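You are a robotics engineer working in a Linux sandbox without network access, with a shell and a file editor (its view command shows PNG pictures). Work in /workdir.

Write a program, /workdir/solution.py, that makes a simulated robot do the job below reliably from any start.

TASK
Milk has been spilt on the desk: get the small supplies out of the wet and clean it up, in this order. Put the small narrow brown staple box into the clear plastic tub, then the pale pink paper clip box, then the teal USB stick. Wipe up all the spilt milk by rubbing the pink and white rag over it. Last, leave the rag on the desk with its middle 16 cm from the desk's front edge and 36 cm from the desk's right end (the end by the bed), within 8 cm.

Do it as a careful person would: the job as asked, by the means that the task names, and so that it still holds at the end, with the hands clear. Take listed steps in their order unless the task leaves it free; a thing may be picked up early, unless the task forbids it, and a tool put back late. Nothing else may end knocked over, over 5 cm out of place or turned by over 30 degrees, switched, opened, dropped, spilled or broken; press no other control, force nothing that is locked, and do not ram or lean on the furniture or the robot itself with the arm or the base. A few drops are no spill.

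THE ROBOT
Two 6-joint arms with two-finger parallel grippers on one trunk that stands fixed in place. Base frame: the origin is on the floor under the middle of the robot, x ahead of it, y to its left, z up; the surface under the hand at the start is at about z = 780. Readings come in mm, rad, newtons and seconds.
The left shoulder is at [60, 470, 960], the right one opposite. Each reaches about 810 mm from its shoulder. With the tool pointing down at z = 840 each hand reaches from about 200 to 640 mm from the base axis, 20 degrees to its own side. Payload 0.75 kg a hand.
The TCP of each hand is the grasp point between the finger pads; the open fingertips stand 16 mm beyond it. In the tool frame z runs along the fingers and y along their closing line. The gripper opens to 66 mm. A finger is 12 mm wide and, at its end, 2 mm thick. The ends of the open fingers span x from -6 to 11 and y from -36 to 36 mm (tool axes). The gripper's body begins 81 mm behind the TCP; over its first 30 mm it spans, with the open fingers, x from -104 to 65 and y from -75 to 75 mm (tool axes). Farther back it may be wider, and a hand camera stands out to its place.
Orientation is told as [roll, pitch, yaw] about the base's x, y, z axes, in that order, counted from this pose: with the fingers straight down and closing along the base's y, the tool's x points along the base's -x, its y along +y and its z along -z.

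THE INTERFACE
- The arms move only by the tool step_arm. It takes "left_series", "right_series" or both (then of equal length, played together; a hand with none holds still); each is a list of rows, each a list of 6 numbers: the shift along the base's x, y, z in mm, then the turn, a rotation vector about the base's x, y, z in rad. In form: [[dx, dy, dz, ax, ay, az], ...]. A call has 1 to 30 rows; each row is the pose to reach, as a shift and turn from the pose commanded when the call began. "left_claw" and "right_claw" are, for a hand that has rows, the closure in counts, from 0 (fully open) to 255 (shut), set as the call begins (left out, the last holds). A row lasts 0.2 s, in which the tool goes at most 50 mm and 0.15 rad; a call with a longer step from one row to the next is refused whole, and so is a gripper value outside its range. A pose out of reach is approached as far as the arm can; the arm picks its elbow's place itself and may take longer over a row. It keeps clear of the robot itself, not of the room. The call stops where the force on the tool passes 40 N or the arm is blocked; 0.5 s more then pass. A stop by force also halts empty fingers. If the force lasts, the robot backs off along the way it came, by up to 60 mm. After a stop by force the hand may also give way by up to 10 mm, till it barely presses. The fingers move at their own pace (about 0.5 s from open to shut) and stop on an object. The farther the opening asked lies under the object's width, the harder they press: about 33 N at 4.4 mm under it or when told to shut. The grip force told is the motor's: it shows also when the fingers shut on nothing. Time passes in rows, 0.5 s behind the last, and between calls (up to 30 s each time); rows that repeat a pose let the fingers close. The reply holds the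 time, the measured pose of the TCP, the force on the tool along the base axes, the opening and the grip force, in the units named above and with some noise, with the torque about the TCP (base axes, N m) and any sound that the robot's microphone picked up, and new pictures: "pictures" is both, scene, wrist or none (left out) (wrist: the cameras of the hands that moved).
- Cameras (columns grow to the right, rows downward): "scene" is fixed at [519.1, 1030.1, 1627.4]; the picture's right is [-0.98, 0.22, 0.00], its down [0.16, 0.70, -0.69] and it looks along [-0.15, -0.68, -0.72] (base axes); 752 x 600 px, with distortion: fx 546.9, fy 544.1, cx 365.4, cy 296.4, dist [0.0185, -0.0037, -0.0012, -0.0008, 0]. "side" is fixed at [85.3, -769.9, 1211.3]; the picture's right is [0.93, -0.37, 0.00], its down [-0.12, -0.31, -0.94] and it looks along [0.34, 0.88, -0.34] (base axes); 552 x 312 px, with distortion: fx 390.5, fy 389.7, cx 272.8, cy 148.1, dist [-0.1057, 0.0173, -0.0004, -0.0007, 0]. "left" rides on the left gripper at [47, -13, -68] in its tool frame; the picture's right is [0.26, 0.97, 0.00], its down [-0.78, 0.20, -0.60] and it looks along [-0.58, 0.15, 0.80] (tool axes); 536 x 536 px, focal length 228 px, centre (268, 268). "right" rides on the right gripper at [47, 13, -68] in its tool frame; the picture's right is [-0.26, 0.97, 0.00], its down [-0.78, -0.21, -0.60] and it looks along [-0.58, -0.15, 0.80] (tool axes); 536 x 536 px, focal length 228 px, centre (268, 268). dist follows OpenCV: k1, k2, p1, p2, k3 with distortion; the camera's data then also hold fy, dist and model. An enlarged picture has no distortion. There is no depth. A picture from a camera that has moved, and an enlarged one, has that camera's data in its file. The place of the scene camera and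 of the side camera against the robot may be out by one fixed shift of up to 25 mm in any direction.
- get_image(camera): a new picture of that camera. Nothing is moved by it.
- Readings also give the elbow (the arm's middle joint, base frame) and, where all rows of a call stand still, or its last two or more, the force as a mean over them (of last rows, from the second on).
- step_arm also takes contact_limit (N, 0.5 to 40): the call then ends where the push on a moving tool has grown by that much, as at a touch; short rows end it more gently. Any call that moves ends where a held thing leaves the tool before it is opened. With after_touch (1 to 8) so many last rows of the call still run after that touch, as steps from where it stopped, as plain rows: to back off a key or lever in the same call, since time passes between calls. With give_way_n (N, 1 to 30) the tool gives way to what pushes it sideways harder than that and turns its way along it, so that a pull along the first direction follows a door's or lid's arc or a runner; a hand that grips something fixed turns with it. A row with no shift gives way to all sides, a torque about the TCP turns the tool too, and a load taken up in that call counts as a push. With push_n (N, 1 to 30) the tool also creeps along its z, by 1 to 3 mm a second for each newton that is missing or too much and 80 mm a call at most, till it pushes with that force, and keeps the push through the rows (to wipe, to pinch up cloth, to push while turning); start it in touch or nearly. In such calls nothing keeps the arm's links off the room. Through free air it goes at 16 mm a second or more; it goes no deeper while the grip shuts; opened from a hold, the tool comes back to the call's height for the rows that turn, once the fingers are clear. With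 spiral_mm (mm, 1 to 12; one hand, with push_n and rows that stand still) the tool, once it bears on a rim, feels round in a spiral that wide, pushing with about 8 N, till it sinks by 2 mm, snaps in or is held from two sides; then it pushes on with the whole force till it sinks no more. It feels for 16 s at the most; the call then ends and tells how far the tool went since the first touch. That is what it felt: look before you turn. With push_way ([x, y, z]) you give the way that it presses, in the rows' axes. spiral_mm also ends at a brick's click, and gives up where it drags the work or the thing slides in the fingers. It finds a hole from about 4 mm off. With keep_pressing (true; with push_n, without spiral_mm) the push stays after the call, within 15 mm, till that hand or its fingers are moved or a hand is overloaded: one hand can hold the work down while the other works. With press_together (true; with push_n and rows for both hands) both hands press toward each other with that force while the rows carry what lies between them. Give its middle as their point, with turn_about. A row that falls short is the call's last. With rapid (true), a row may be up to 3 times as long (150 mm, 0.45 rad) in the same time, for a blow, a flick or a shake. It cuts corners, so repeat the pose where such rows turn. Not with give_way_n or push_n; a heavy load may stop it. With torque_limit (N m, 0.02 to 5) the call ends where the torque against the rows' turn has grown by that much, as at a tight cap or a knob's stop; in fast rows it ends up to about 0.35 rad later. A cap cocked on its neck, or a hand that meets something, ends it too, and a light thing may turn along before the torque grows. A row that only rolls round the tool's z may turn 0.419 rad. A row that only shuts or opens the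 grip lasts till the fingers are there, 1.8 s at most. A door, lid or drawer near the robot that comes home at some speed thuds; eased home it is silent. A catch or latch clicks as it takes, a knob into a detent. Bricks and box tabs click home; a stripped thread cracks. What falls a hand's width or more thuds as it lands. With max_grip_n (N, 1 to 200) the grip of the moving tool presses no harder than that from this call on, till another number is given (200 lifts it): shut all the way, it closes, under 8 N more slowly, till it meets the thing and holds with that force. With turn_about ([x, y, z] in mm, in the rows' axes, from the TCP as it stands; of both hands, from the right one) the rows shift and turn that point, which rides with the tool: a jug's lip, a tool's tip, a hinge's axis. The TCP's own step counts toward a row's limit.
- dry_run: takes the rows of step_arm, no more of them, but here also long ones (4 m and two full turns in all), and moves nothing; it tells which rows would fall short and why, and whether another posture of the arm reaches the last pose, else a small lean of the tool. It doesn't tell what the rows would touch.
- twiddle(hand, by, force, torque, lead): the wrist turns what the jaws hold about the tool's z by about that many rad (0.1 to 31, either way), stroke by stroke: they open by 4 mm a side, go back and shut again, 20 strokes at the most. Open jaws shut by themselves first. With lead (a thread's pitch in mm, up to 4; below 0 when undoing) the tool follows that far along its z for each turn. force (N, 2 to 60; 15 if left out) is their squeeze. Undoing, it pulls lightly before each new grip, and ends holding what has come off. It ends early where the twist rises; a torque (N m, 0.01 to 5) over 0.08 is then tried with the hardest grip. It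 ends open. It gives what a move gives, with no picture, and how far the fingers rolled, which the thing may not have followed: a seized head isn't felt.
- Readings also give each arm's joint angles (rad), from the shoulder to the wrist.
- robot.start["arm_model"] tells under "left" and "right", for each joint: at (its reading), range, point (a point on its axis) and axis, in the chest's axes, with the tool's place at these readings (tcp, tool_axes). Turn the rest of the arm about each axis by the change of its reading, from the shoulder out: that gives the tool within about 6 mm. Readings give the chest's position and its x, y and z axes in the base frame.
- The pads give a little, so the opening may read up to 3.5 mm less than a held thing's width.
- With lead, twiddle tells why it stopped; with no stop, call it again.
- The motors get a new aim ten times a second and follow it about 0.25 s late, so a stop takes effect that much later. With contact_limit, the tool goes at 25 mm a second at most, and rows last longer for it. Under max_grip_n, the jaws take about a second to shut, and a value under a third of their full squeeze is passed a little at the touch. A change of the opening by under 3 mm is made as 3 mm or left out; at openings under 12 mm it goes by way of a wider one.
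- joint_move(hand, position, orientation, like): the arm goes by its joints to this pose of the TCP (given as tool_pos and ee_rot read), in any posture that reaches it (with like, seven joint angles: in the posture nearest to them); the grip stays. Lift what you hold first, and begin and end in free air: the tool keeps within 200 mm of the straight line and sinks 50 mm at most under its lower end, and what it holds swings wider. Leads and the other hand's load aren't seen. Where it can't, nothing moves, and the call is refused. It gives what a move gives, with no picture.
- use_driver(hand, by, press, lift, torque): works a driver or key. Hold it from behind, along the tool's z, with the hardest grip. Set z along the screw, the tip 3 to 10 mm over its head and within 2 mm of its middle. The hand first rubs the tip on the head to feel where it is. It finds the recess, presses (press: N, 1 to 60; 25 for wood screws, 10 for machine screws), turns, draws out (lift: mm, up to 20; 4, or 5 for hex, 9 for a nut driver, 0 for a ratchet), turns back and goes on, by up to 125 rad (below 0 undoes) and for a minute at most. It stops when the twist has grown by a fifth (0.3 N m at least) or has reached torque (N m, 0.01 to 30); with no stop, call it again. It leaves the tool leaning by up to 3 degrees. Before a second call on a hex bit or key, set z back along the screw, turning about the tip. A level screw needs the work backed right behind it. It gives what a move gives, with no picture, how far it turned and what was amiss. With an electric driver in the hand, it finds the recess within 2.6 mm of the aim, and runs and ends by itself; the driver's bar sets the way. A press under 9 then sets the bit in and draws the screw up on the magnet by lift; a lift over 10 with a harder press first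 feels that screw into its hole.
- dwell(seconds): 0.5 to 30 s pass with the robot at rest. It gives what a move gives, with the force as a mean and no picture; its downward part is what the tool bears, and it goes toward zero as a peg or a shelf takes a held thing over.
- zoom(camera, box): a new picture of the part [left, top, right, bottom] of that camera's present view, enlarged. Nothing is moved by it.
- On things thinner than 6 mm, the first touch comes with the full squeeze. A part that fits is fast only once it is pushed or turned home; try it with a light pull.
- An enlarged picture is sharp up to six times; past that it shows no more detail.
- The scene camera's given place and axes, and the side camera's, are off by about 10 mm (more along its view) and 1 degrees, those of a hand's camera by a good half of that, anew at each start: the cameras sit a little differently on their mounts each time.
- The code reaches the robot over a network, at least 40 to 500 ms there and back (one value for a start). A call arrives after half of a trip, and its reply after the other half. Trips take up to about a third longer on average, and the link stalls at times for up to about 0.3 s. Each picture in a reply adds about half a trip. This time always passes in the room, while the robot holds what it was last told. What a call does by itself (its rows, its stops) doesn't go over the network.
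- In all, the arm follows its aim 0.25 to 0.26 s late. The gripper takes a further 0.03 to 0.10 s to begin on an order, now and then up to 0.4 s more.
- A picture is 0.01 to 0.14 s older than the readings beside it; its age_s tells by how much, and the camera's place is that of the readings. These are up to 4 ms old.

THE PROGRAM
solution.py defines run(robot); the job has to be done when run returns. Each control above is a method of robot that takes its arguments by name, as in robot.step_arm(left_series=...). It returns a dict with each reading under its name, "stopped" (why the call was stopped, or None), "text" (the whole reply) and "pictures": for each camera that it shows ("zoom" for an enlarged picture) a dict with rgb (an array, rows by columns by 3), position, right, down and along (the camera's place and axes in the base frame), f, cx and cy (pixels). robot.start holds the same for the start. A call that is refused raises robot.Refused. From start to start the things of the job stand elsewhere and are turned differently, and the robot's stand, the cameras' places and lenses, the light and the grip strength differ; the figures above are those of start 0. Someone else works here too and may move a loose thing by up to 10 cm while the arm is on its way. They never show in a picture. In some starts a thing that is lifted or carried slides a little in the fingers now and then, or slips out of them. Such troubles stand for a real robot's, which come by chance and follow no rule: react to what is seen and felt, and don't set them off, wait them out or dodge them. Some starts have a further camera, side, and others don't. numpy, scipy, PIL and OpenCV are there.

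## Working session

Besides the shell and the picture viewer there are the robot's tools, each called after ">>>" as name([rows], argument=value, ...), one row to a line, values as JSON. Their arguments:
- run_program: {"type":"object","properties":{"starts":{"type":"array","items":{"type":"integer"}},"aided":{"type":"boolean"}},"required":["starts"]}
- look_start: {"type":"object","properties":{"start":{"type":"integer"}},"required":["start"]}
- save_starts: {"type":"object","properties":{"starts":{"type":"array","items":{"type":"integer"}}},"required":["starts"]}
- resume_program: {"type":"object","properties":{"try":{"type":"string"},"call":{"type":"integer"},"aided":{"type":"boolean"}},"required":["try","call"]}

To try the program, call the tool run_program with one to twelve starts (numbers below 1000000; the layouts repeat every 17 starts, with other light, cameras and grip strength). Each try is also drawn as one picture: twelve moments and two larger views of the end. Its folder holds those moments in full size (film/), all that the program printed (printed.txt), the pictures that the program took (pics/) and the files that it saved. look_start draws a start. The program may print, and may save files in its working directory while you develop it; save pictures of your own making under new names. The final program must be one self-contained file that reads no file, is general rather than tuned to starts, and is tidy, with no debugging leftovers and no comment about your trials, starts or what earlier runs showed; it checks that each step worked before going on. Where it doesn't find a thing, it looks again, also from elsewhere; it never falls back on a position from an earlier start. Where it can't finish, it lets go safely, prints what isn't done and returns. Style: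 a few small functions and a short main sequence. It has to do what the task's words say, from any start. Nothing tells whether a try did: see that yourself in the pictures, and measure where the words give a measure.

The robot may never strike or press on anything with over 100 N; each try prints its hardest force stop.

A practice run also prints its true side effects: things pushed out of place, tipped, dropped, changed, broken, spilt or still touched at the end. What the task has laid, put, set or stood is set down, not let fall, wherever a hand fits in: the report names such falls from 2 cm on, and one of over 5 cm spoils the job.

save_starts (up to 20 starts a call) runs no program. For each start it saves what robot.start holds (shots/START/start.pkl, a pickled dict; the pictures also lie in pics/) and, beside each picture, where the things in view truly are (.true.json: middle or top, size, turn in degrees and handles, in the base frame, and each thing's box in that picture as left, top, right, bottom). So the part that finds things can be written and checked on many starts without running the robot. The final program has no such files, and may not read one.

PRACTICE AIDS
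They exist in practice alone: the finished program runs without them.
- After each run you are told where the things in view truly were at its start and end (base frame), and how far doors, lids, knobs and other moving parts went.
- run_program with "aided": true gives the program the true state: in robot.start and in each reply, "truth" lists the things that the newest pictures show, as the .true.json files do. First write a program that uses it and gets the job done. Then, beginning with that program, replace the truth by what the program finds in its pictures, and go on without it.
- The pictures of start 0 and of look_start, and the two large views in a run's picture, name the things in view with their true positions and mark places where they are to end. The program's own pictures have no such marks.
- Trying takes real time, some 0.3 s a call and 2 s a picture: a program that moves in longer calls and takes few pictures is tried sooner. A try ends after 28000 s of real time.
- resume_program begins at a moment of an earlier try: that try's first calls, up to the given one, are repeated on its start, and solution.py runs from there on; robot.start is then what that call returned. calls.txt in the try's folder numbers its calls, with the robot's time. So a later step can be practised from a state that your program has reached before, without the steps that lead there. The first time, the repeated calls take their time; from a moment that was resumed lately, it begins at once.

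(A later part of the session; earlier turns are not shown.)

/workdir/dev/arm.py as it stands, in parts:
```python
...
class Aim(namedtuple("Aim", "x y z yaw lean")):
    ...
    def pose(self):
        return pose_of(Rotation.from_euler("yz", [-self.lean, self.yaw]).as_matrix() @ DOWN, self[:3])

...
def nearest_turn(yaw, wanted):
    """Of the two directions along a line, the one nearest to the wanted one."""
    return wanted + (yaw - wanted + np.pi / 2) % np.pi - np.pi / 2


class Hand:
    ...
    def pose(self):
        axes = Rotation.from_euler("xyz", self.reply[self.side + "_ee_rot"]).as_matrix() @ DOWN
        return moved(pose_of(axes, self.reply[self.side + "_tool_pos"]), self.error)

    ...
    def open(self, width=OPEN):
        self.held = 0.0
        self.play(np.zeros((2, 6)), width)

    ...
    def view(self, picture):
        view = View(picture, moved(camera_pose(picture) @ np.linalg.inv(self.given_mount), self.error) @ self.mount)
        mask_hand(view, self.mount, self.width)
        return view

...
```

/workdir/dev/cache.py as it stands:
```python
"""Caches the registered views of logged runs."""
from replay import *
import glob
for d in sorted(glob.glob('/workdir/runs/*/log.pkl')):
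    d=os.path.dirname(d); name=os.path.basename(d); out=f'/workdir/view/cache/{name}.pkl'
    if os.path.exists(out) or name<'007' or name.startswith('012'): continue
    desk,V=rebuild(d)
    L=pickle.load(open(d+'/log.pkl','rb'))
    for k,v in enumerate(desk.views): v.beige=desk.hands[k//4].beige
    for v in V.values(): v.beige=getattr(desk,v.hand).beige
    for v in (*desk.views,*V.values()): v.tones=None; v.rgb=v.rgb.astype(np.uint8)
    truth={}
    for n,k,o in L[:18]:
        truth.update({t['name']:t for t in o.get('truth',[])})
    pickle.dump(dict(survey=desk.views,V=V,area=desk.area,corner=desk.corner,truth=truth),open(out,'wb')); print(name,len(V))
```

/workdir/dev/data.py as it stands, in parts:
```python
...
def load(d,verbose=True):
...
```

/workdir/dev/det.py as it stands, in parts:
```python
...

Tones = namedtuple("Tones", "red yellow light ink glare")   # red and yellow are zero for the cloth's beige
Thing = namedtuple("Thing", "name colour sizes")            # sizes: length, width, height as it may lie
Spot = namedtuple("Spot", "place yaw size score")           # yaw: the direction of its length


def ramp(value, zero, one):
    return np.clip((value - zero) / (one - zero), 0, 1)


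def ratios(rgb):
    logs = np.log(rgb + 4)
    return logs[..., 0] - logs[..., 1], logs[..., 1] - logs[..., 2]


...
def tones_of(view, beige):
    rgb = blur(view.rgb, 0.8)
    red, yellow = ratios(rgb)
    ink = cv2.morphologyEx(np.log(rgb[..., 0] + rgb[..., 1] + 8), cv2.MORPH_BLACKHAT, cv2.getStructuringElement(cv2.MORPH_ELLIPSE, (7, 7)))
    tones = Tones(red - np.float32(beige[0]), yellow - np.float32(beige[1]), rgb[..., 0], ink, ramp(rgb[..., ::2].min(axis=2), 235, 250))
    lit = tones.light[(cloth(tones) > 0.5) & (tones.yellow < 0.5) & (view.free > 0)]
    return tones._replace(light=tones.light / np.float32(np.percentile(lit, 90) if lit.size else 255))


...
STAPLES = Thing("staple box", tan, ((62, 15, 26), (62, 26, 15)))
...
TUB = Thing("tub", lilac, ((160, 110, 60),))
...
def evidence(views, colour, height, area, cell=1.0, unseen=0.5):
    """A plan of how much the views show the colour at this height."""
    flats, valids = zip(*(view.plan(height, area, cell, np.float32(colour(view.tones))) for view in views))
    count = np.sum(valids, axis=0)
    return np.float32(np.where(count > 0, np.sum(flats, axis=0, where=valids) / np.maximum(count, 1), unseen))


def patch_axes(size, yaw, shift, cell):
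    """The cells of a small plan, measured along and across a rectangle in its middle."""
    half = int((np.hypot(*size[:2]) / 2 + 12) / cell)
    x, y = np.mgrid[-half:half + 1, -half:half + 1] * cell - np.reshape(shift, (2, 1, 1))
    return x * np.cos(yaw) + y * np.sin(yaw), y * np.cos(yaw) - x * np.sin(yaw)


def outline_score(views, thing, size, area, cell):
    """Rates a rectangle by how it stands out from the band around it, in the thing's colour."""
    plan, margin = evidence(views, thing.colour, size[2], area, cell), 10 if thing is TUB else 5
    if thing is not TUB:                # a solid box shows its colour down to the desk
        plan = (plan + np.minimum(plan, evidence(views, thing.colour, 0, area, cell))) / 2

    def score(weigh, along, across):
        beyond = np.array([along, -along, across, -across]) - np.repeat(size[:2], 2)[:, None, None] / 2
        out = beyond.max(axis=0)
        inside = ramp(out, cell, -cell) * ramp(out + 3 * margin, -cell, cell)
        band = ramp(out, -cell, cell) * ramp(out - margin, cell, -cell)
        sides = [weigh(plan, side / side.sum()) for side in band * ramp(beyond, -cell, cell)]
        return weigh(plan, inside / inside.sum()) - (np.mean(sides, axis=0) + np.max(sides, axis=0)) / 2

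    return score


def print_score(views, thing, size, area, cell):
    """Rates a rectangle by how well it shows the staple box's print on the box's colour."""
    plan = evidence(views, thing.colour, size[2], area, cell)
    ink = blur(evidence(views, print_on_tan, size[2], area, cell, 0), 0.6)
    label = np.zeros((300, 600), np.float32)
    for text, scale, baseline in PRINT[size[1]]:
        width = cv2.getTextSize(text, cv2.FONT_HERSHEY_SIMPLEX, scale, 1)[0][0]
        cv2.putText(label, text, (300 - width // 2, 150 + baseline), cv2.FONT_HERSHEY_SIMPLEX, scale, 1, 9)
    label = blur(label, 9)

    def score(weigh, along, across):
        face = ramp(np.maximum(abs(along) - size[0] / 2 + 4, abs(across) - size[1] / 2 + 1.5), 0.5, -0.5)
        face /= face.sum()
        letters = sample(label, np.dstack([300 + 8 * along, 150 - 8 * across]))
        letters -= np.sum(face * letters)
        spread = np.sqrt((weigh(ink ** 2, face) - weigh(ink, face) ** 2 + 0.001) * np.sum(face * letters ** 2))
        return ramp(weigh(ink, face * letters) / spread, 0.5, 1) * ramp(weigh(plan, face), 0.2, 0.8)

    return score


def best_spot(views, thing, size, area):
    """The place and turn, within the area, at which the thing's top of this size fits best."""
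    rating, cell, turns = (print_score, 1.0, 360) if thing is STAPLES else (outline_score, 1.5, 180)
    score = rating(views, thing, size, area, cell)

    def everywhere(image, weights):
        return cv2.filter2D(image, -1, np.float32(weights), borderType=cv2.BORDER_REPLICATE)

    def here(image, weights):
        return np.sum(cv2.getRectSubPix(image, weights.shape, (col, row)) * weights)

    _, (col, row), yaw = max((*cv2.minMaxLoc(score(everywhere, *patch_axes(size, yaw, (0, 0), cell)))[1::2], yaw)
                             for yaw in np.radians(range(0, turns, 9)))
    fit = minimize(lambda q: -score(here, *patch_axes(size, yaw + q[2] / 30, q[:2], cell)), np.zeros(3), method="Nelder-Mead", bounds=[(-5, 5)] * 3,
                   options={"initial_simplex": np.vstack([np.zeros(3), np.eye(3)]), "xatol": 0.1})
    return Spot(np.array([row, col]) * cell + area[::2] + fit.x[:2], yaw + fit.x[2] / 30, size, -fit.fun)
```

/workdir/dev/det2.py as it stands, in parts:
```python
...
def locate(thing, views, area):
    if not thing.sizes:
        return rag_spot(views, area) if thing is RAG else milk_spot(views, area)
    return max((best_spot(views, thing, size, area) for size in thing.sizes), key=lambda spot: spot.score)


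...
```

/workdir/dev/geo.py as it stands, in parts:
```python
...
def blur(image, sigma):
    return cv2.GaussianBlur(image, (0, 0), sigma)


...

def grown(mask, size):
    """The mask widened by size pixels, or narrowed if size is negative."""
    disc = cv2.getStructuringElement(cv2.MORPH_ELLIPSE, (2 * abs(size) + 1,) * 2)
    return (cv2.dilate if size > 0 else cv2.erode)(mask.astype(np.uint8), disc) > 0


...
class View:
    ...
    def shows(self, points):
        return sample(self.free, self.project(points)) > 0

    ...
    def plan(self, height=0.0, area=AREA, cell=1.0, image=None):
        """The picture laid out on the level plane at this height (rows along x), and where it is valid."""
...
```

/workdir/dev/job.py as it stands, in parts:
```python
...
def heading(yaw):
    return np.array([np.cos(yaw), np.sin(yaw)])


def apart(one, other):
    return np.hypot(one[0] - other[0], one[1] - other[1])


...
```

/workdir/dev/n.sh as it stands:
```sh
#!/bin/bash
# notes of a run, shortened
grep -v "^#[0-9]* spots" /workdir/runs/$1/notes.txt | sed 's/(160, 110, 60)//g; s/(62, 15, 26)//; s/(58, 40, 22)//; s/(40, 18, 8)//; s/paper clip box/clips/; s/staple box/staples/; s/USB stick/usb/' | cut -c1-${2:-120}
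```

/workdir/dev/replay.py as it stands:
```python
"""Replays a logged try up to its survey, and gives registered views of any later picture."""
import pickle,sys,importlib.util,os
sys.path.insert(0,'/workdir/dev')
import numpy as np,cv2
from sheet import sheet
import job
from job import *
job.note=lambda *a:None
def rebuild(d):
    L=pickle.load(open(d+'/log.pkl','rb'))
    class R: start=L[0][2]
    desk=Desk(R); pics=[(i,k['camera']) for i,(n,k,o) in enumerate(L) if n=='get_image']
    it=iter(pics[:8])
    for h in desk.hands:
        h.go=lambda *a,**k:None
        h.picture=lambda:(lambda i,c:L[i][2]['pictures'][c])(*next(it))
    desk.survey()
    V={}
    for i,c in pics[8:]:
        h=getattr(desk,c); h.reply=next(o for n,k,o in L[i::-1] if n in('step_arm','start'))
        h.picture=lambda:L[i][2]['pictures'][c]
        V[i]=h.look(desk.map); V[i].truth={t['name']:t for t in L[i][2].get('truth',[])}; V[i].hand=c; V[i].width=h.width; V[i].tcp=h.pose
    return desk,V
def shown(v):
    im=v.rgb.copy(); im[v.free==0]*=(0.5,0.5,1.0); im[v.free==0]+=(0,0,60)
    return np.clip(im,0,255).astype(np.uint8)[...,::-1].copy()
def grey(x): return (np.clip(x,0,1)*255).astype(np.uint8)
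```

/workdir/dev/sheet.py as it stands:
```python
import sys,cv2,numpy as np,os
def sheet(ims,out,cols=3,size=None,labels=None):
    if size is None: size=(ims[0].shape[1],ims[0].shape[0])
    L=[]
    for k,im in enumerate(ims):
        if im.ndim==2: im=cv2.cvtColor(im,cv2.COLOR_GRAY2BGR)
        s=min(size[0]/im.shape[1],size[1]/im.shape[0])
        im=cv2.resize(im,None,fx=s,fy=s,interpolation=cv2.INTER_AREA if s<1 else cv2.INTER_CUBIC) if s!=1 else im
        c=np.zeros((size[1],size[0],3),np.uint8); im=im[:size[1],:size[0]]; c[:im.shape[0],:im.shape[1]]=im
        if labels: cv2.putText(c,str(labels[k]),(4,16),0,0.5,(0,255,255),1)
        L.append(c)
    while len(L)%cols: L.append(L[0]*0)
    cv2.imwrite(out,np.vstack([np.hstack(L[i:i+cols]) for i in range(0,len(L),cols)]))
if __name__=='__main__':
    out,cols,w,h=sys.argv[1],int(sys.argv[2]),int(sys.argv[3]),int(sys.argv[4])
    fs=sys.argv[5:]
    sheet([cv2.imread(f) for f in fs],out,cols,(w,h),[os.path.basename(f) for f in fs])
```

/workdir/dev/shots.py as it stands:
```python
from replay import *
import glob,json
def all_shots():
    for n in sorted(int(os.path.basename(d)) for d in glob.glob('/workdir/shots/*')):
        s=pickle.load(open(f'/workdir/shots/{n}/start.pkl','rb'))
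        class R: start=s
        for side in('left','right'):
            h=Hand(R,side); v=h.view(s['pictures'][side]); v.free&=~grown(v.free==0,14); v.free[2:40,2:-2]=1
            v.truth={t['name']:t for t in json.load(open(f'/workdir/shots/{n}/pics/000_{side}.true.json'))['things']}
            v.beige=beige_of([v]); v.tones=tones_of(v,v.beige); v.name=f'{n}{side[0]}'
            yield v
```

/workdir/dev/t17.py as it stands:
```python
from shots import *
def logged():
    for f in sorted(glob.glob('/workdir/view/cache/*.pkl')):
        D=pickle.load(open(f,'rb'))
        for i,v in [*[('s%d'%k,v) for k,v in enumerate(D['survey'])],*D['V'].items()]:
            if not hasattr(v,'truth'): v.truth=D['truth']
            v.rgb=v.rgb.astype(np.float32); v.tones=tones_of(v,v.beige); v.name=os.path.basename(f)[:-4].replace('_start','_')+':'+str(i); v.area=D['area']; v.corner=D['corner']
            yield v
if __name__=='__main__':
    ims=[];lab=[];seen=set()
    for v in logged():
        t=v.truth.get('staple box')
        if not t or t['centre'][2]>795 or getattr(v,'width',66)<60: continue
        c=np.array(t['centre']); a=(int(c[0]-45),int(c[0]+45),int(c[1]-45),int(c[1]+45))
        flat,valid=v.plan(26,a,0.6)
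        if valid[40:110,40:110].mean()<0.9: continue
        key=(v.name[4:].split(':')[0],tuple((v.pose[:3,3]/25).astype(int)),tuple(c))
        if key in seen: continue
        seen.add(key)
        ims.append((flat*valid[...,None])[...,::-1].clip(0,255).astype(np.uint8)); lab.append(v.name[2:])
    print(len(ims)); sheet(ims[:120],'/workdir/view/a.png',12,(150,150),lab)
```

```bash
cd /workdir/dev; time python3 cache.py 2>&1 | tail; cat > t30.py <<'E'
"""tub errors in the top views"""
from t17 import *
ims=[];lab=[]
for v in logged():
    t=v.truth.get('clear tub')
    if not t or not hasattr(v,'width') or v.width<60 or v.hand!='left': continue
    c=np.array(t['centre'])
    if v.pose[2,3]<1050 or apart(c,v.pose[:3,3])>170: continue
    a=(int(c[0]-110),int(c[0]+110),int(c[1]-110),int(c[1]+110))
    s=locate(TUB,[v],a)
    h=np.array([heading(s.yaw),heading(s.yaw+np.pi/2)])
    if h[0,0]<0: h=-h
    others=[]
    print(v.name,'err',(h@(s.place-c[:2])).round(1),'score %.2f'%s.score,'cam',(h@(v.pose[:2,3]-c[:2])).round(),int(v.pose[2,3]-780),'yaw %.0f'%np.degrees(nearest_turn(s.yaw,0)),c[:2])
    flat,valid=v.plan(60,a,1.0); e=evidence([v],lilac,60,a)
    im=np.ascontiguousarray((flat*valid[...,None])[...,::-1].clip(0,255).astype(np.uint8)); g=np.dstack([grey(e)]*3)
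    P=np.array([s.place+p*80*h[0]+q*55*h[1] for p,q in((1,1),(1,-1),(-1,-1),(-1,1))])-a[::2]
    cv2.polylines(g,[np.int32(P[:,::-1])],True,(0,0,255),1)
    ims+=[im,g];lab+=[v.name[2:],'']
print(len(ims)); pickle.dump((ims,lab),open('/workdir/view/t30.pkl','wb'))
E
time python3 t30.py
```

```text
014_start0 26
014_start14 19
015_start1 31
015_start14 27
015_start3 23
015_start5 28
007_3:45 err [4.  0.5] score 0.59 cam [6. 3.] 319 yaw -2 [309. 257.]
007_3:59 err [ 4.4 -8.2] score 0.14 cam [  11. -140.] 341 yaw -4 [309. 257.]
007_3:91 err [ 27.1 -19.4] score 0.05 cam [ 127. -108.] 338 yaw -42 [309. 257.]
007_3:121 err [4.6 0.5] score 0.60 cam [7. 4.] 325 yaw -2 [309. 257.]
007_3:149 err [4.  1.3] score 0.64 cam [7. 2.] 317 yaw -2 [310. 256.]
007_5:80 err [15.5 -4.4] score 0.52 cam [ 5. -3.] 324 yaw -10 [382. 189.]
007_5:108 err [14.3 -4.1] score 0.57 cam [-2. -4.] 338 yaw -11 [382. 189.]
007_5:136 err [ 1.8 -4.4] score 0.49 cam [ 9. -6.] 330 yaw -11 [376. 193.]
013_1:79 err [ 3.1 -3.3] score 0.58 cam [-1. -7.] 332 yaw 84 [351. 369.]
013_1:105 err [ 3.  -3.7] score 0.57 cam [ 2. -4.] 331 yaw 84 [351. 369.]
013_1:134 err [ 2.5 -4.1] score 0.58 cam [ 1. -5.] 335 yaw 84 [351. 371.]
013_10:43 err [-2.5  1.6] score 0.69 cam [-8. -8.] 330 yaw -88 [273. 205.]
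013_10:45 err [-22.4 -26.6] score 0.14 cam [  15. -132.] 358 yaw 0 [273. 205.]
013_10:70 err [-2.6  1.3] score 0.71 cam [ 2. 11.] 330 yaw -88 [273. 205.]
013_10:100 err [-2.7  1.4] score 0.70 cam [4. 3.] 332 yaw -88 [273. 205.]
013_10:133 err [-2.7  1.4] score 0.76 cam [ 4. -1.] 340 yaw -88 [271. 211.]
013_14:67 err [-0.8  0.4] score 0.69 cam [7. 0.] 327 yaw -5 [355. 305.]
013_14:94 err [-0.9  0.4] score 0.69 cam [2. 1.] 328 yaw -5 [355. 305.]
013_14:123 err [-1.2  0.7] score 0.68 cam [4. 3.] 331 yaw -5 [350. 307.]
013_6:78 err [-3.1  4.8] score 0.62 cam [-0.  4.] 335 yaw -85 [418. 359.]
013_6:104 err [-2.5  5.4] score 0.60 cam [0. 4.] 339 yaw -84 [418. 359.]
013_6:132 err [-2.6  5.1] score 0.59 cam [-1.  1.] 337 yaw -83 [417. 364.]
014_0:64 err [ 1.2 -4.1] score 0.56 cam [-1. -6.] 338 yaw 33 [363. 274.]
014_0:91 err [ 1.1 -4.3] score 0.57 cam [ 3. -3.] 337 yaw 33 [363. 274.]
014_0:122 err [ 1.2 -4. ] score 0.58 cam [ 4. -5.] 330 yaw 33 [363. 274.]
014_14:55 err [ 3.4 18.8] score 0.41 cam [-56. 147.] 356 yaw -18 [355. 305.]
014_14:59 err [-0.8  2.1] score 0.19 cam [ 86. -27.] 357 yaw -7 [355. 305.]
014_14:61 err [ 4.1 -1.7] score 0.49 cam [ -7. -65.] 350 yaw 0 [355. 305.]
014_14:63 err [ -91.4 -125.9] score 0.00 cam [128.  -7.] 354 yaw -9 [355. 305.]
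015_1:69 err [ 3.4 -4.5] score 0.57 cam [-1. -9.] 329 yaw 84 [350. 369.]
015_1:99 err [ 2.8 -6.3] score 0.46 cam [  0. -19.] 338 yaw 82 [350. 369.]
015_1:131 err [ 2.  -5.1] score 0.48 cam [ -1. -19.] 336 yaw 85 [349. 373.]
015_14:67 err [-0.6 -0.3] score 0.66 cam [ 7. -5.] 327 yaw -5 [355. 305.]
015_14:94 err [-1.3  0. ] score 0.68 cam [ 2. -1.] 328 yaw -5 [355. 305.]
015_14:123 err [-0.8 -0.2] score 0.69 cam [3. 3.] 331 yaw -5 [350. 307.]
015_3:46 err [4.3 0.5] score 0.59 cam [ 7. -1.] 332 yaw -2 [309. 257.]
015_3:72 err [3.9 0.6] score 0.63 cam [8. 3.] 335 yaw -2 [309. 257.]
015_3:100 err [4.2 0.5] score 0.64 cam [11. -1.] 327 yaw -2 [310. 257.]
015_5:43 err [13.5 -3.7] score 0.57 cam [-4.  1.] 334 yaw -11 [382. 189.]
015_5:45 err [ 2.8 -4.1] score 0.33 cam [-30. -80.] 345 yaw -11 [382. 189.]
015_5:72 err [13.7 -3.9] score 0.58 cam [ 9. -3.] 334 yaw -9 [387. 186.]
015_5:99 err [12.3 -3.9] score 0.57 cam [ 7. -6.] 347 yaw -9 [388. 186.]
015_5:131 err [13.6 -4.9] score 0.50 cam [ 14. -10.] 344 yaw -9 [388. 188.]
86
real	1m20.039s
user	1m24.966s
sys	0m1.040s

real	0m15.690s
user	0m15.401s
sys	0m0.452s
```

```bash
cd /workdir/dev; python3 - <<'E'
import pickle,cv2
from sheet import sheet
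ims,lab=pickle.load(open('/workdir/view/t30.pkl','rb'))
want=['7_5:80','7_5:136','5_5:43','5_5:99','3_1:79','3_6:78','4_0:64','5_3:46','3_10:70']
I=[];L=[]
for w in want:
    k=lab.index(w); I+=ims[k:k+2]; L+=[w,'']
sheet(I,'/workdir/view/a.png',6,(260,260),L)
E
```

```text
(no output)
```

View /workdir/view/a.png

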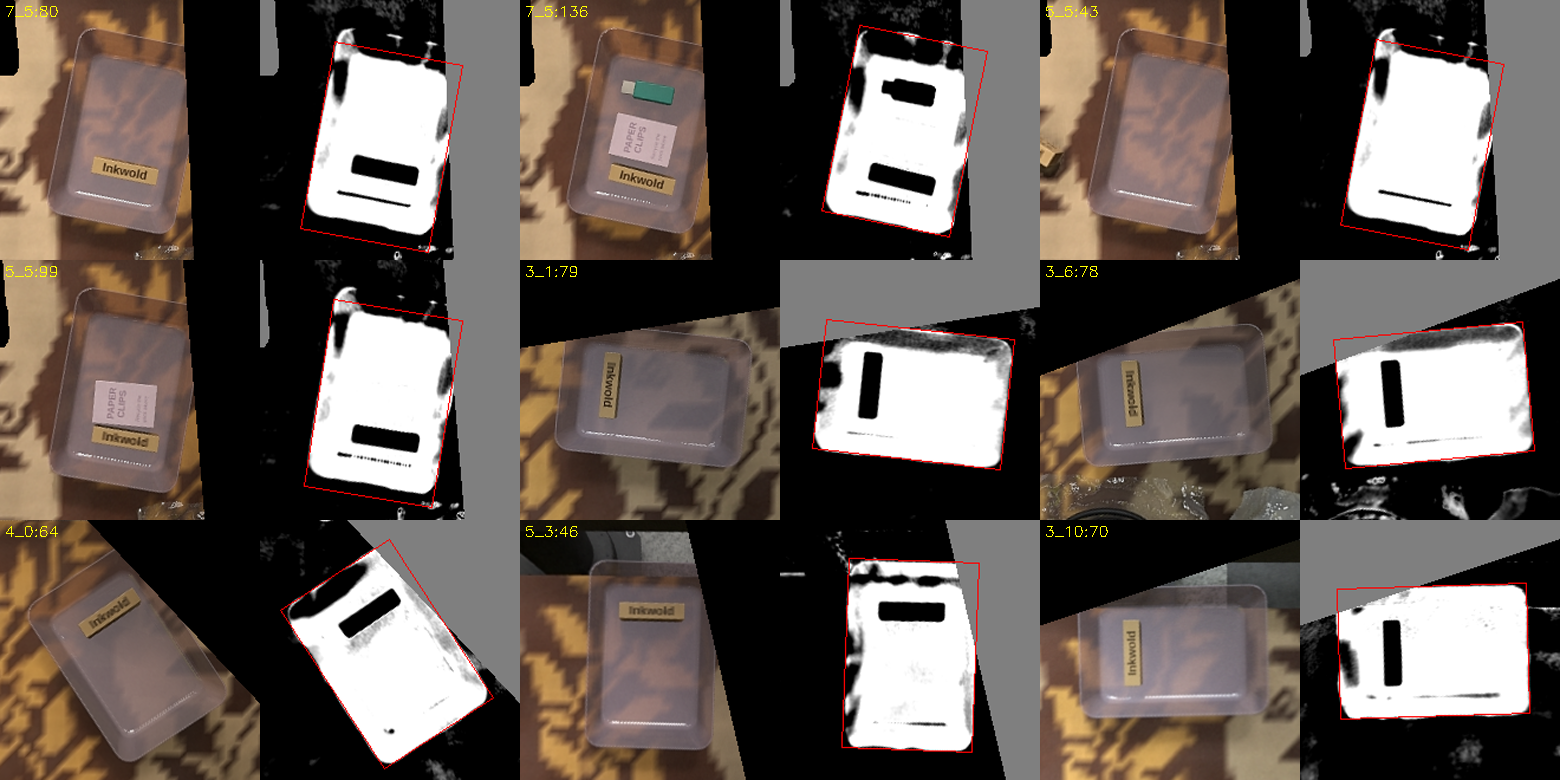

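```bash
cd /workdir/dev; cat > t31.py <<'E'
from t17 import *
want=['007_5:80','015_5:43','013_1:79','013_6:78','014_0:64','015_3:46','013_10:70','015_5:60','015_5:87','015_1:99','015_14:67','015_5:s1']
ims=[];lab=[];keep=[]
for v in logged():
    t=v.truth.get('clear tub')
    if not t: continue
    c=np.array(t['centre'])
    if v.shows(np.array([c]))[0] or apart(c,v.pose[:3,3])<120: keep.append(v)
    if v.name not in want: continue
    a=(int(c[0]-110),int(c[0]+110),int(c[1]-110),int(c[1]+110))
    rgb=blur(v.rgb,0.8)
    th=cv2.morphologyEx(np.log(rgb[...,2]+8),cv2.MORPH_TOPHAT,cv2.getStructuringElement(cv2.MORPH_ELLIPSE,(7,7)))
    flat,valid=v.plan(60,a,0.8); e,_=v.plan(60,a,0.8,th)
    ims+=[(flat*valid[...,None])[...,::-1].clip(0,255).astype(np.uint8),np.dstack([grey(e*valid*4)]*3)];lab+=[v.name[2:],'']
sheet(ims,'/workdir/view/a.png',6,(260,260),lab)
for v in keep: v.tones=None; v.rgb=v.rgb.astype(np.uint8)
pickle.dump(keep,open('/workdir/view/tubviews.pkl','wb')); print(len(keep))
E
time python3 t31.py
```

```text
208
real	0m8.347s
user	0m6.256s
sys	0m2.275s
```

View /workdir/view/a.png

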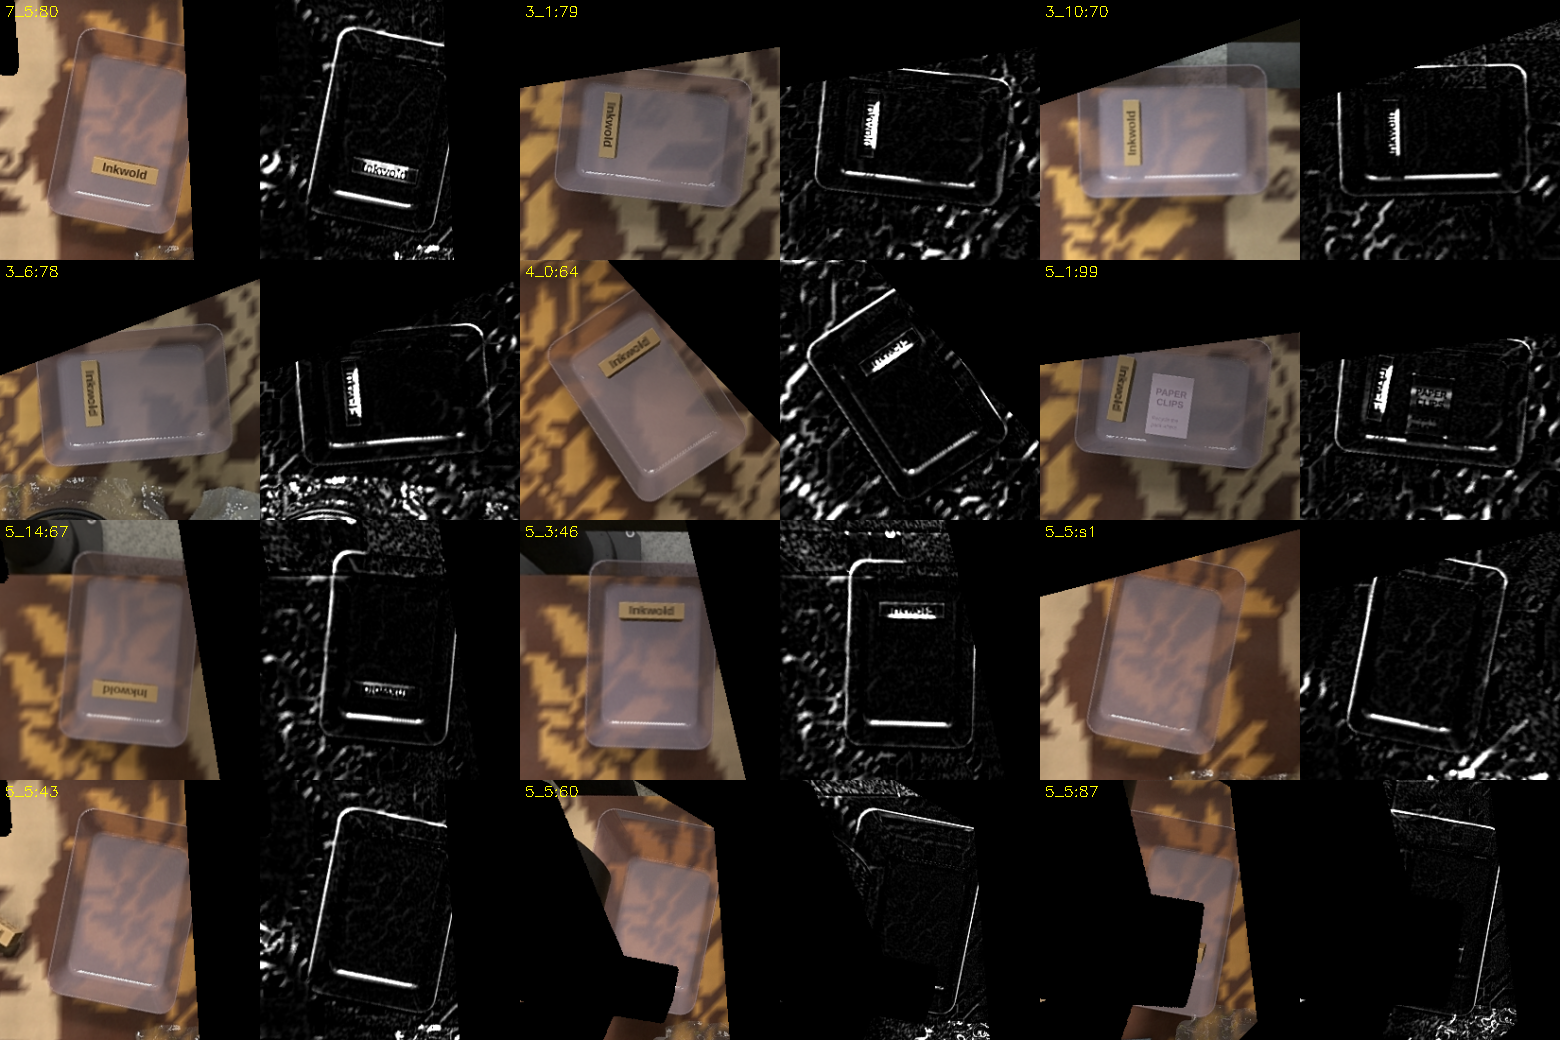

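```bash
cd /workdir/dev; cp det.py det_v3.py; cp job.py job_v3.py; cp arm.py arm_v3.py; python3 - <<'E'
s=open('det.py').read()
s=s.replace('''Tones = namedtuple("Tones", "red yellow light ink glare")   # red and yellow are zero for the cloth's beige
Thing = namedtuple("Thing", "name colour sizes")            # sizes: length, width, height as it may lie
Spot = namedtuple("Spot", "place yaw size score")           # yaw: the direction of its length
''','''Tones = namedtuple("Tones", "red yellow light ink sheen glare")     # red and yellow are zero for the cloth's beige
Thing = namedtuple("Thing", "name colour sizes")                    # sizes: length, width, height as it may lie
Spot = namedtuple("Spot", "place yaw size score")                   # yaw: the direction of its length
''')
s=s.replace('''    rgb = blur(view.rgb, 0.8)
    red, yellow = ratios(rgb)
    ink = cv2.morphologyEx(np.log(rgb[..., 0] + rgb[..., 1] + 8), cv2.MORPH_BLACKHAT, cv2.getStructuringElement(cv2.MORPH_ELLIPSE, (7, 7)))
    tones = Tones(red - np.float32(beige[0]), yellow - np.float32(beige[1]), rgb[..., 0], ink, ramp(rgb[..., ::2].min(axis=2), 235, 250))
''','''    """What each pixel shows: hue, brightness against the cloth, thin dark lines, thin light lines and glare."""
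    rgb = blur(view.rgb, 0.8)
    red, yellow = ratios(rgb)
    tones = Tones(red - np.float32(beige[0]), yellow - np.float32(beige[1]), light=rgb[..., 0],
                  ink=cv2.morphologyEx(np.log(rgb[..., 0] + rgb[..., 1] + 8), cv2.MORPH_BLACKHAT, disc(3)),
                  sheen=cv2.morphologyEx(np.log(rgb[..., 2] + 8), cv2.MORPH_TOPHAT, disc(3)),
                  glare=ramp(rgb[..., ::2].min(axis=2), 235, 250))
''')
s=s.replace('''def print_score(''','''def rim_score(views, thing, size, area, cell):
    """Rates a rectangle by its outline, and by the thin light line of the tub's rim along it."""
    outline = outline_score(views, thing, size, area, cell)
    sheen = evidence(views, lambda tones: ramp(tones.sheen, 0, 0.08), size[2], area, cell, 0)

    def score(along, across):
        corner = np.array([abs(along) - size[0] / 2 + 15, abs(across) - size[1] / 2 + 15])
        off = abs(np.linalg.norm(np.maximum(corner, 0), axis=0) - RIMOFF)
        line, beside = ramp(off, 2.5, 0.5), ramp(abs(off - 5), 2.5, 0.5)
        return outline(along, across) + weighed(sheen, line / line.sum() - beside / beside.sum()) / 2

    return score


RIMOFF = 14.5
def print_score(''')
s=s.replace('def score(weigh, along, across)','def score(along, across)').replace('weigh(','weighed(')
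s=s.replace('''def outline_score(''','''def weighed(plan, weights):
    return cv2.filter2D(plan, -1, np.float32(weights), borderType=cv2.BORDER_REPLICATE)


def outline_score(''')
s=s.replace('''def patch_axes(size, yaw, shift, cell):''','''def patch_axes(size, yaw, cell):''').replace(''' * cell - np.reshape(shift, (2, 1, 1))''',' * cell')
i=s.index('def best_spot')
s=s[:i]+'''def best_spot(views, thing, size, area):
    """The place and turn, within the area, at which the thing's top of this size fits best."""
    rating = {STAPLES: print_score, TUB: rim_score}.get(thing, outline_score)
    cell, turns = (1.0, 360) if thing is STAPLES else (1.5, 180)
    score = rating(views, thing, size, area, cell)

    def best(yaws):
        return max((*cv2.minMaxLoc(score(*patch_axes(size, np.radians(yaw), cell)))[1::2], yaw) for yaw in yaws)

    rough = best(range(0, turns, 9))[2]
    fit, (col, row), yaw = best(range(rough - 6, rough + 7))
    return Spot(np.array([row, col]) * cell + area[::2], np.radians(yaw), size, fit)
'''
open('det.py','w').write(s)
g=open('geo.py').read()
g=g.replace('''def grown(mask, size):
    """The mask widened by size pixels, or narrowed if size is negative."""
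    disc = cv2.getStructuringElement(cv2.MORPH_ELLIPSE, (2 * abs(size) + 1,) * 2)
    return (cv2.dilate if size > 0 else cv2.erode)(mask.astype(np.uint8), disc) > 0
''','''def disc(radius):
    return cv2.getStructuringElement(cv2.MORPH_ELLIPSE, (2 * radius + 1,) * 2)


def grown(mask, size):
    """The mask widened by size pixels, or narrowed if size is negative."""
    return (cv2.dilate if size > 0 else cv2.erode)(mask.astype(np.uint8), disc(abs(size))) > 0
''')
open('geo.py','w').write(g)
E
cat > t32.py <<'E'
"""tub errors in all near views"""
from t17 import *
import det,time
V=pickle.load(open('/workdir/view/tubviews.pkl','rb'))
W=[]
for v in V:
    c=np.array(v.truth['clear tub']['centre'])
    if not hasattr(v,'width') or v.hand!='left' or apart(c,v.pose[:3,3])>(110 if v.width<60 else 40): continue
    v.rgb=v.rgb.astype(np.float32); v.tones=tones_of(v,v.beige); W.append(v)
for off in map(float,sys.argv[1:]):
  det.RIMOFF=off; R=[]; t0=time.time()
  for v in W:
    c=np.array(v.truth['clear tub']['centre'])
    a=(max(int(c[0]-220),v.area[0]),int(c[0]+220),int(c[1]-220),min(int(c[1]+220),640))
    s=locate(TUB,[v],a)
    h=np.array([heading(s.yaw),heading(s.yaw+np.pi/2)])
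    R.append((v.width<60,v.name,h@(s.place-c[:2]),s.score,np.degrees(nearest_turn(s.yaw,np.radians(v.truth['clear tub']['yaw']+90)))-v.truth['clear tub']['yaw']-90,v.pose[2,3]))
  print(off,(time.time()-t0)/len(W))
  for hold in(0,1):
    r=[x for x in R if x[0]==hold]
    print(hold,len(r),'score',np.percentile([x[3] for x in r],[0,10,50]).round(2),'err',np.percentile([np.hypot(*x[2]) for x in r],[50,90,100]).round(1),'yaw',np.percentile([abs(x[4]) for x in r],[50,90,100]).round(1))
    print('   ',[(x[1],x[2].round().tolist(),round(x[3],2),int(x[5])) for x in sorted(r,key=lambda x:-np.hypot(*x[2]))[:5]])
E
time python3 t32.py 13.5 14.5 15.5
```

```text
13.5 0.5959182480971018
0 35 score [0.57 0.66 0.74] err [3.5 4.5 4.9] yaw [0. 1. 1.]
    [('013_6:132', [3.0, -4.0], 0.72, 1117), ('013_6:78', [2.0, -4.0], 0.74, 1115), ('013_6:104', [2.0, -4.0], 0.73, 1119), ('015_1:69', [2.0, -4.0], 0.73, 1109), ('015_1:99', [2.0, -4.0], 0.57, 1118)]
1 37 score [0.26 0.31 0.38] err [ 3.6  5.  20.2] yaw [0. 1. 4.]
    [('015_5:87', [-20.0, 4.0], 0.26, 970), ('013_10:122', [14.0, 0.0], 0.26, 949), ('013_6:121', [2.0, -6.0], 0.35, 971), ('007_3:138', [5.0, 1.0], 0.56, 965), ('013_1:94', [2.0, -4.0], 0.32, 979)]
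14.5 0.6123701168431176
0 35 score [0.56 0.67 0.74] err [3.5 4.5 4.9] yaw [1. 1. 1.]
    [('013_6:132', [3.0, -4.0], 0.73, 1117), ('013_6:78', [2.0, -4.0], 0.75, 1115), ('013_6:104', [2.0, -4.0], 0.74, 1119), ('015_1:69', [2.0, -4.0], 0.71, 1109), ('015_1:99', [2.0, -4.0], 0.56, 1118)]
1 37 score [0.25 0.3  0.39] err [ 4.9  6.1 18.8] yaw [1. 1. 4.]
    [('015_5:87', [-18.0, 4.0], 0.26, 970), ('013_10:122', [16.0, 0.0], 0.25, 949), ('015_1:117', [4.0, -5.0], 0.34, 971), ('007_3:138', [6.0, 1.0], 0.53, 965), ('015_1:84', [3.0, -5.0], 0.29, 976)]
15.5 0.6428097287813822
0 35 score [0.51 0.63 0.69] err [3.6 5.3 5.4] yaw [1. 2. 2.]
    [('007_3:45', [5.0, 2.0], 0.68, 1099), ('007_3:121', [5.0, 2.0], 0.68, 1105), ('015_3:46', [5.0, 2.0], 0.67, 1112), ('013_6:78', [3.0, -4.0], 0.71, 1115), ('013_6:104', [3.0, -4.0], 0.69, 1119)]
1 37 score [0.25 0.3  0.37] err [ 5.5  7.3 28.3] yaw [1.  1.4 4. ]
    [('015_5:87', [-28.0, 5.0], 0.25, 970), ('013_10:122', [16.0, 0.0], 0.25, 949), ('007_3:138', [8.0, -1.0], 0.5, 965), ('015_1:89', [4.0, -7.0], 0.32, 972), ('013_1:94', [4.0, -6.0], 0.31, 979)]
real	2m15.324s
user	2m14.791s
sys	0m0.656s
```

```bash
cd /workdir; grep -H -E "SLIP|STOPPED" runs/*/notes.txt | cut -c1-220; for r in 015_start14 015_start1 015_start3; do echo == $r; dev/n.sh $r | grep -E "set|in tub|tub S|milk|rag off|down"; done
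```

```text
runs/007_start3/notes.txt:#70 STOPPED stopped in row 1 (left hand): the held thing left the tool; the commanded pose is now the measured one
runs/007_start3/notes.txt:#86 STOPPED stopped in row 4 (left hand): the held thing left the tool; the commanded pose is now the measured one
== 015_start14
#25 down [514.8 -22.1 804.9] A(516.0 -21.4 805.0 -21.7 30.0)
#36 set 14.2 [476.3 461.6 806.2] A(473 463 803.0 -0.97 30.0)
#50 down [471.0 454.5 807.8] A(470.2 455.6 805.0 -1.8 0.00)
#56 tub S([354.1 300.6] 174.4  0.62) S([355.1 305.2] 173.6  0.42)
#62 set 14.2 [393.3 298.0 807.7] A(395.9 296.5 806.0 -95.6 0.00)
#67 sees tub S([354.3 304.9] 174.9  0.66)
#67 in tub staples S([393.7 300.3] 264.9  0.77) [39.7 1.1]
#77 down [477.3 137.1 806.4] A(477.7 135.8 805.0 -74.1 0.00)
#83 tub S([354.3 304.9] 174.9  0.66) S([354.5 304.8] -4.7  0.28)
#89 set 39.3 [355.5 306.4 805.1] A(357.3 304.6 806.0 -95.1 0.00)
#94 sees tub S([354.0 304.8] 175.0  0.68)
#94 in tub clips S([352.3 302.6] 85.4  0.81) [1.5 2.3]
#106 down [322.7 57.6 797.0] A(323.5 56.5 800.0 -89.9 0.00)
#113 tub S([354.0 304.8] 175.0  0.68) S([353.4 304.9] 174.7  0.34)
#118 set 17.5 [309.4 309.9 800.3] A(314.2 308.3 806.0 -95.0 0.00)
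#123 sees tub S([349.2 306.9] 175.1  0.69)
#123 in tub usb S([306.2 308.2] 83.7  0.62) [42.9 2.4]
#126 sees milk S([447.3 -100.3] 0.00 [115.0 125.0] 1)
#155 milk left False
#175 milk left False 4314 0.20
#194 milk left False 0 0.02
#206 rag off [11.8 -7.1]
== 015_start1
#26 down [449.3 -63.5 801.8] A(452.2 -61.6 805.0 -21.2 20.0)
#37 set 14.3 [369.9 27.1 803.2] A(366 23 803.0 58.2 20.0)
#52 down [372.7 25.6 807.6] A(372.7 24.8 805.0 -120.6 0.00)
#59 tub S([355.4 371.0] 83.9  0.58) S([362.3 370.9] 82.8  0.31)
#64 set 14.3 [347.5 330.6 807.4] A(350.9 329.2 806.0 -6.1 0.00)
#69 sees tub S([354.9 372.0] 83.9  0.57)
#69 in tub staples S([346.8 329.8] 354.7  0.87) [42.8 3.6]
#78 down [382.3 123.2 805.2] A(381.8 122.1 805.0 -131.6 0.00)
#84 tub S([354.9 372.0] 83.9  0.57) S([388.9 387.7] 167.8  0.22)
#86 sees tub S([368.6 370.4] 81.9  0.42)
#89 tub S([368.6 370.4] 81.9  0.42) S([364.8 372.1] 87.3  0.26)
#94 set 39.4 [364.7 368.3 807.1] A(368.2 367.5 806.0 -8.1 0.00)
#99 sees tub S([356.5 370.9] 82.4  0.46)
#99 in tub clips S([362.8 368.1] 172.1  0.80) [1.9 6.6]
#110 down [275.6 11.6 797.6] A(276.0 8.5 800.0 -90.1 0.00)
#117 tub S([356.5 370.9] 82.4  0.46) S([385.9 392.5] 169.0  0.25)
#119 sees tub S([366.9 370.4] 88.7  0.45)
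#121 tub S([366.9 370.4] 88.7  0.45) S([355.3 371.7] 84.0  0.35)
#126 set 17.4 [363.7 411.9 801.0] A(367.8 410.4 806.0 -1.3 0.00)
#131 sees tub S([354.3 374.6] 84.9  0.48)
#131 in tub usb S([368.0 415.1] -0.97  0.81) [41.6 10.0]
#134 sees milk S([399.6 -148.7] 0.00 [115.0 124.0] 1)
#164 milk left False
#183 milk left False 5085 0.19
#201 milk left False 0 0.02
#211 rag off [6.0 -7.8]
== 015_start3
#29 down [355.2 5.2 803.3] A(357.9 3.4 805.0 8.4 0.00)
#35 tub S([312.3 255.8] -1.2  0.67) S([312.6 258.5] -1.9  0.49)
#41 set 14.2 [267.8 259.7 808.1] A(270.3 256.7 806.0 -91.2 0.00)
#46 sees tub S([313.5 257.4] -2.2  0.59)
#46 in tub staples S([270.0 258.3] 89.0  0.71) [43.5 0.75]
#55 down [322.9 90.4 805.3] A(323.1 91.1 805.0 17.9 0.00)
#61 tub S([313.5 257.4] -2.2  0.59) S([312.7 258.5] -3.3  0.35)
#67 set 39.5 [309.2 260.7 809.1] A(310.5 257.5 806.0 -92.2 0.00)
#72 sees tub S([313.4 257.2] -2.1  0.62)
#72 in tub clips S([311.2 258.1] 87.6  0.84) [2.2 0.82]
#83 down [275.8 9.8 797.2] A(276.5 8.3 800.0 -90.0 0.00)
#90 tub S([313.4 257.2] -2.1  0.62) S([315.9 257.1] -1.3  0.45)
#95 set 17.5 [351.5 256.6 801.0] A(353.4 255.8 806.0 -92.1 0.00)
#100 sees tub S([314.2 257.4] -1.7  0.64)
#100 in tub usb S([353.0 254.8] 90.0  0.79) [38.8 1.4]
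#103 sees milk S([399.3 -150.3] 0.00 [98.0 117.0] 1)
#132 milk left False
#151 milk left False 5744 0.14
#169 milk left False 0 0.02
#179 rag off [-2.9 -14.2]
```

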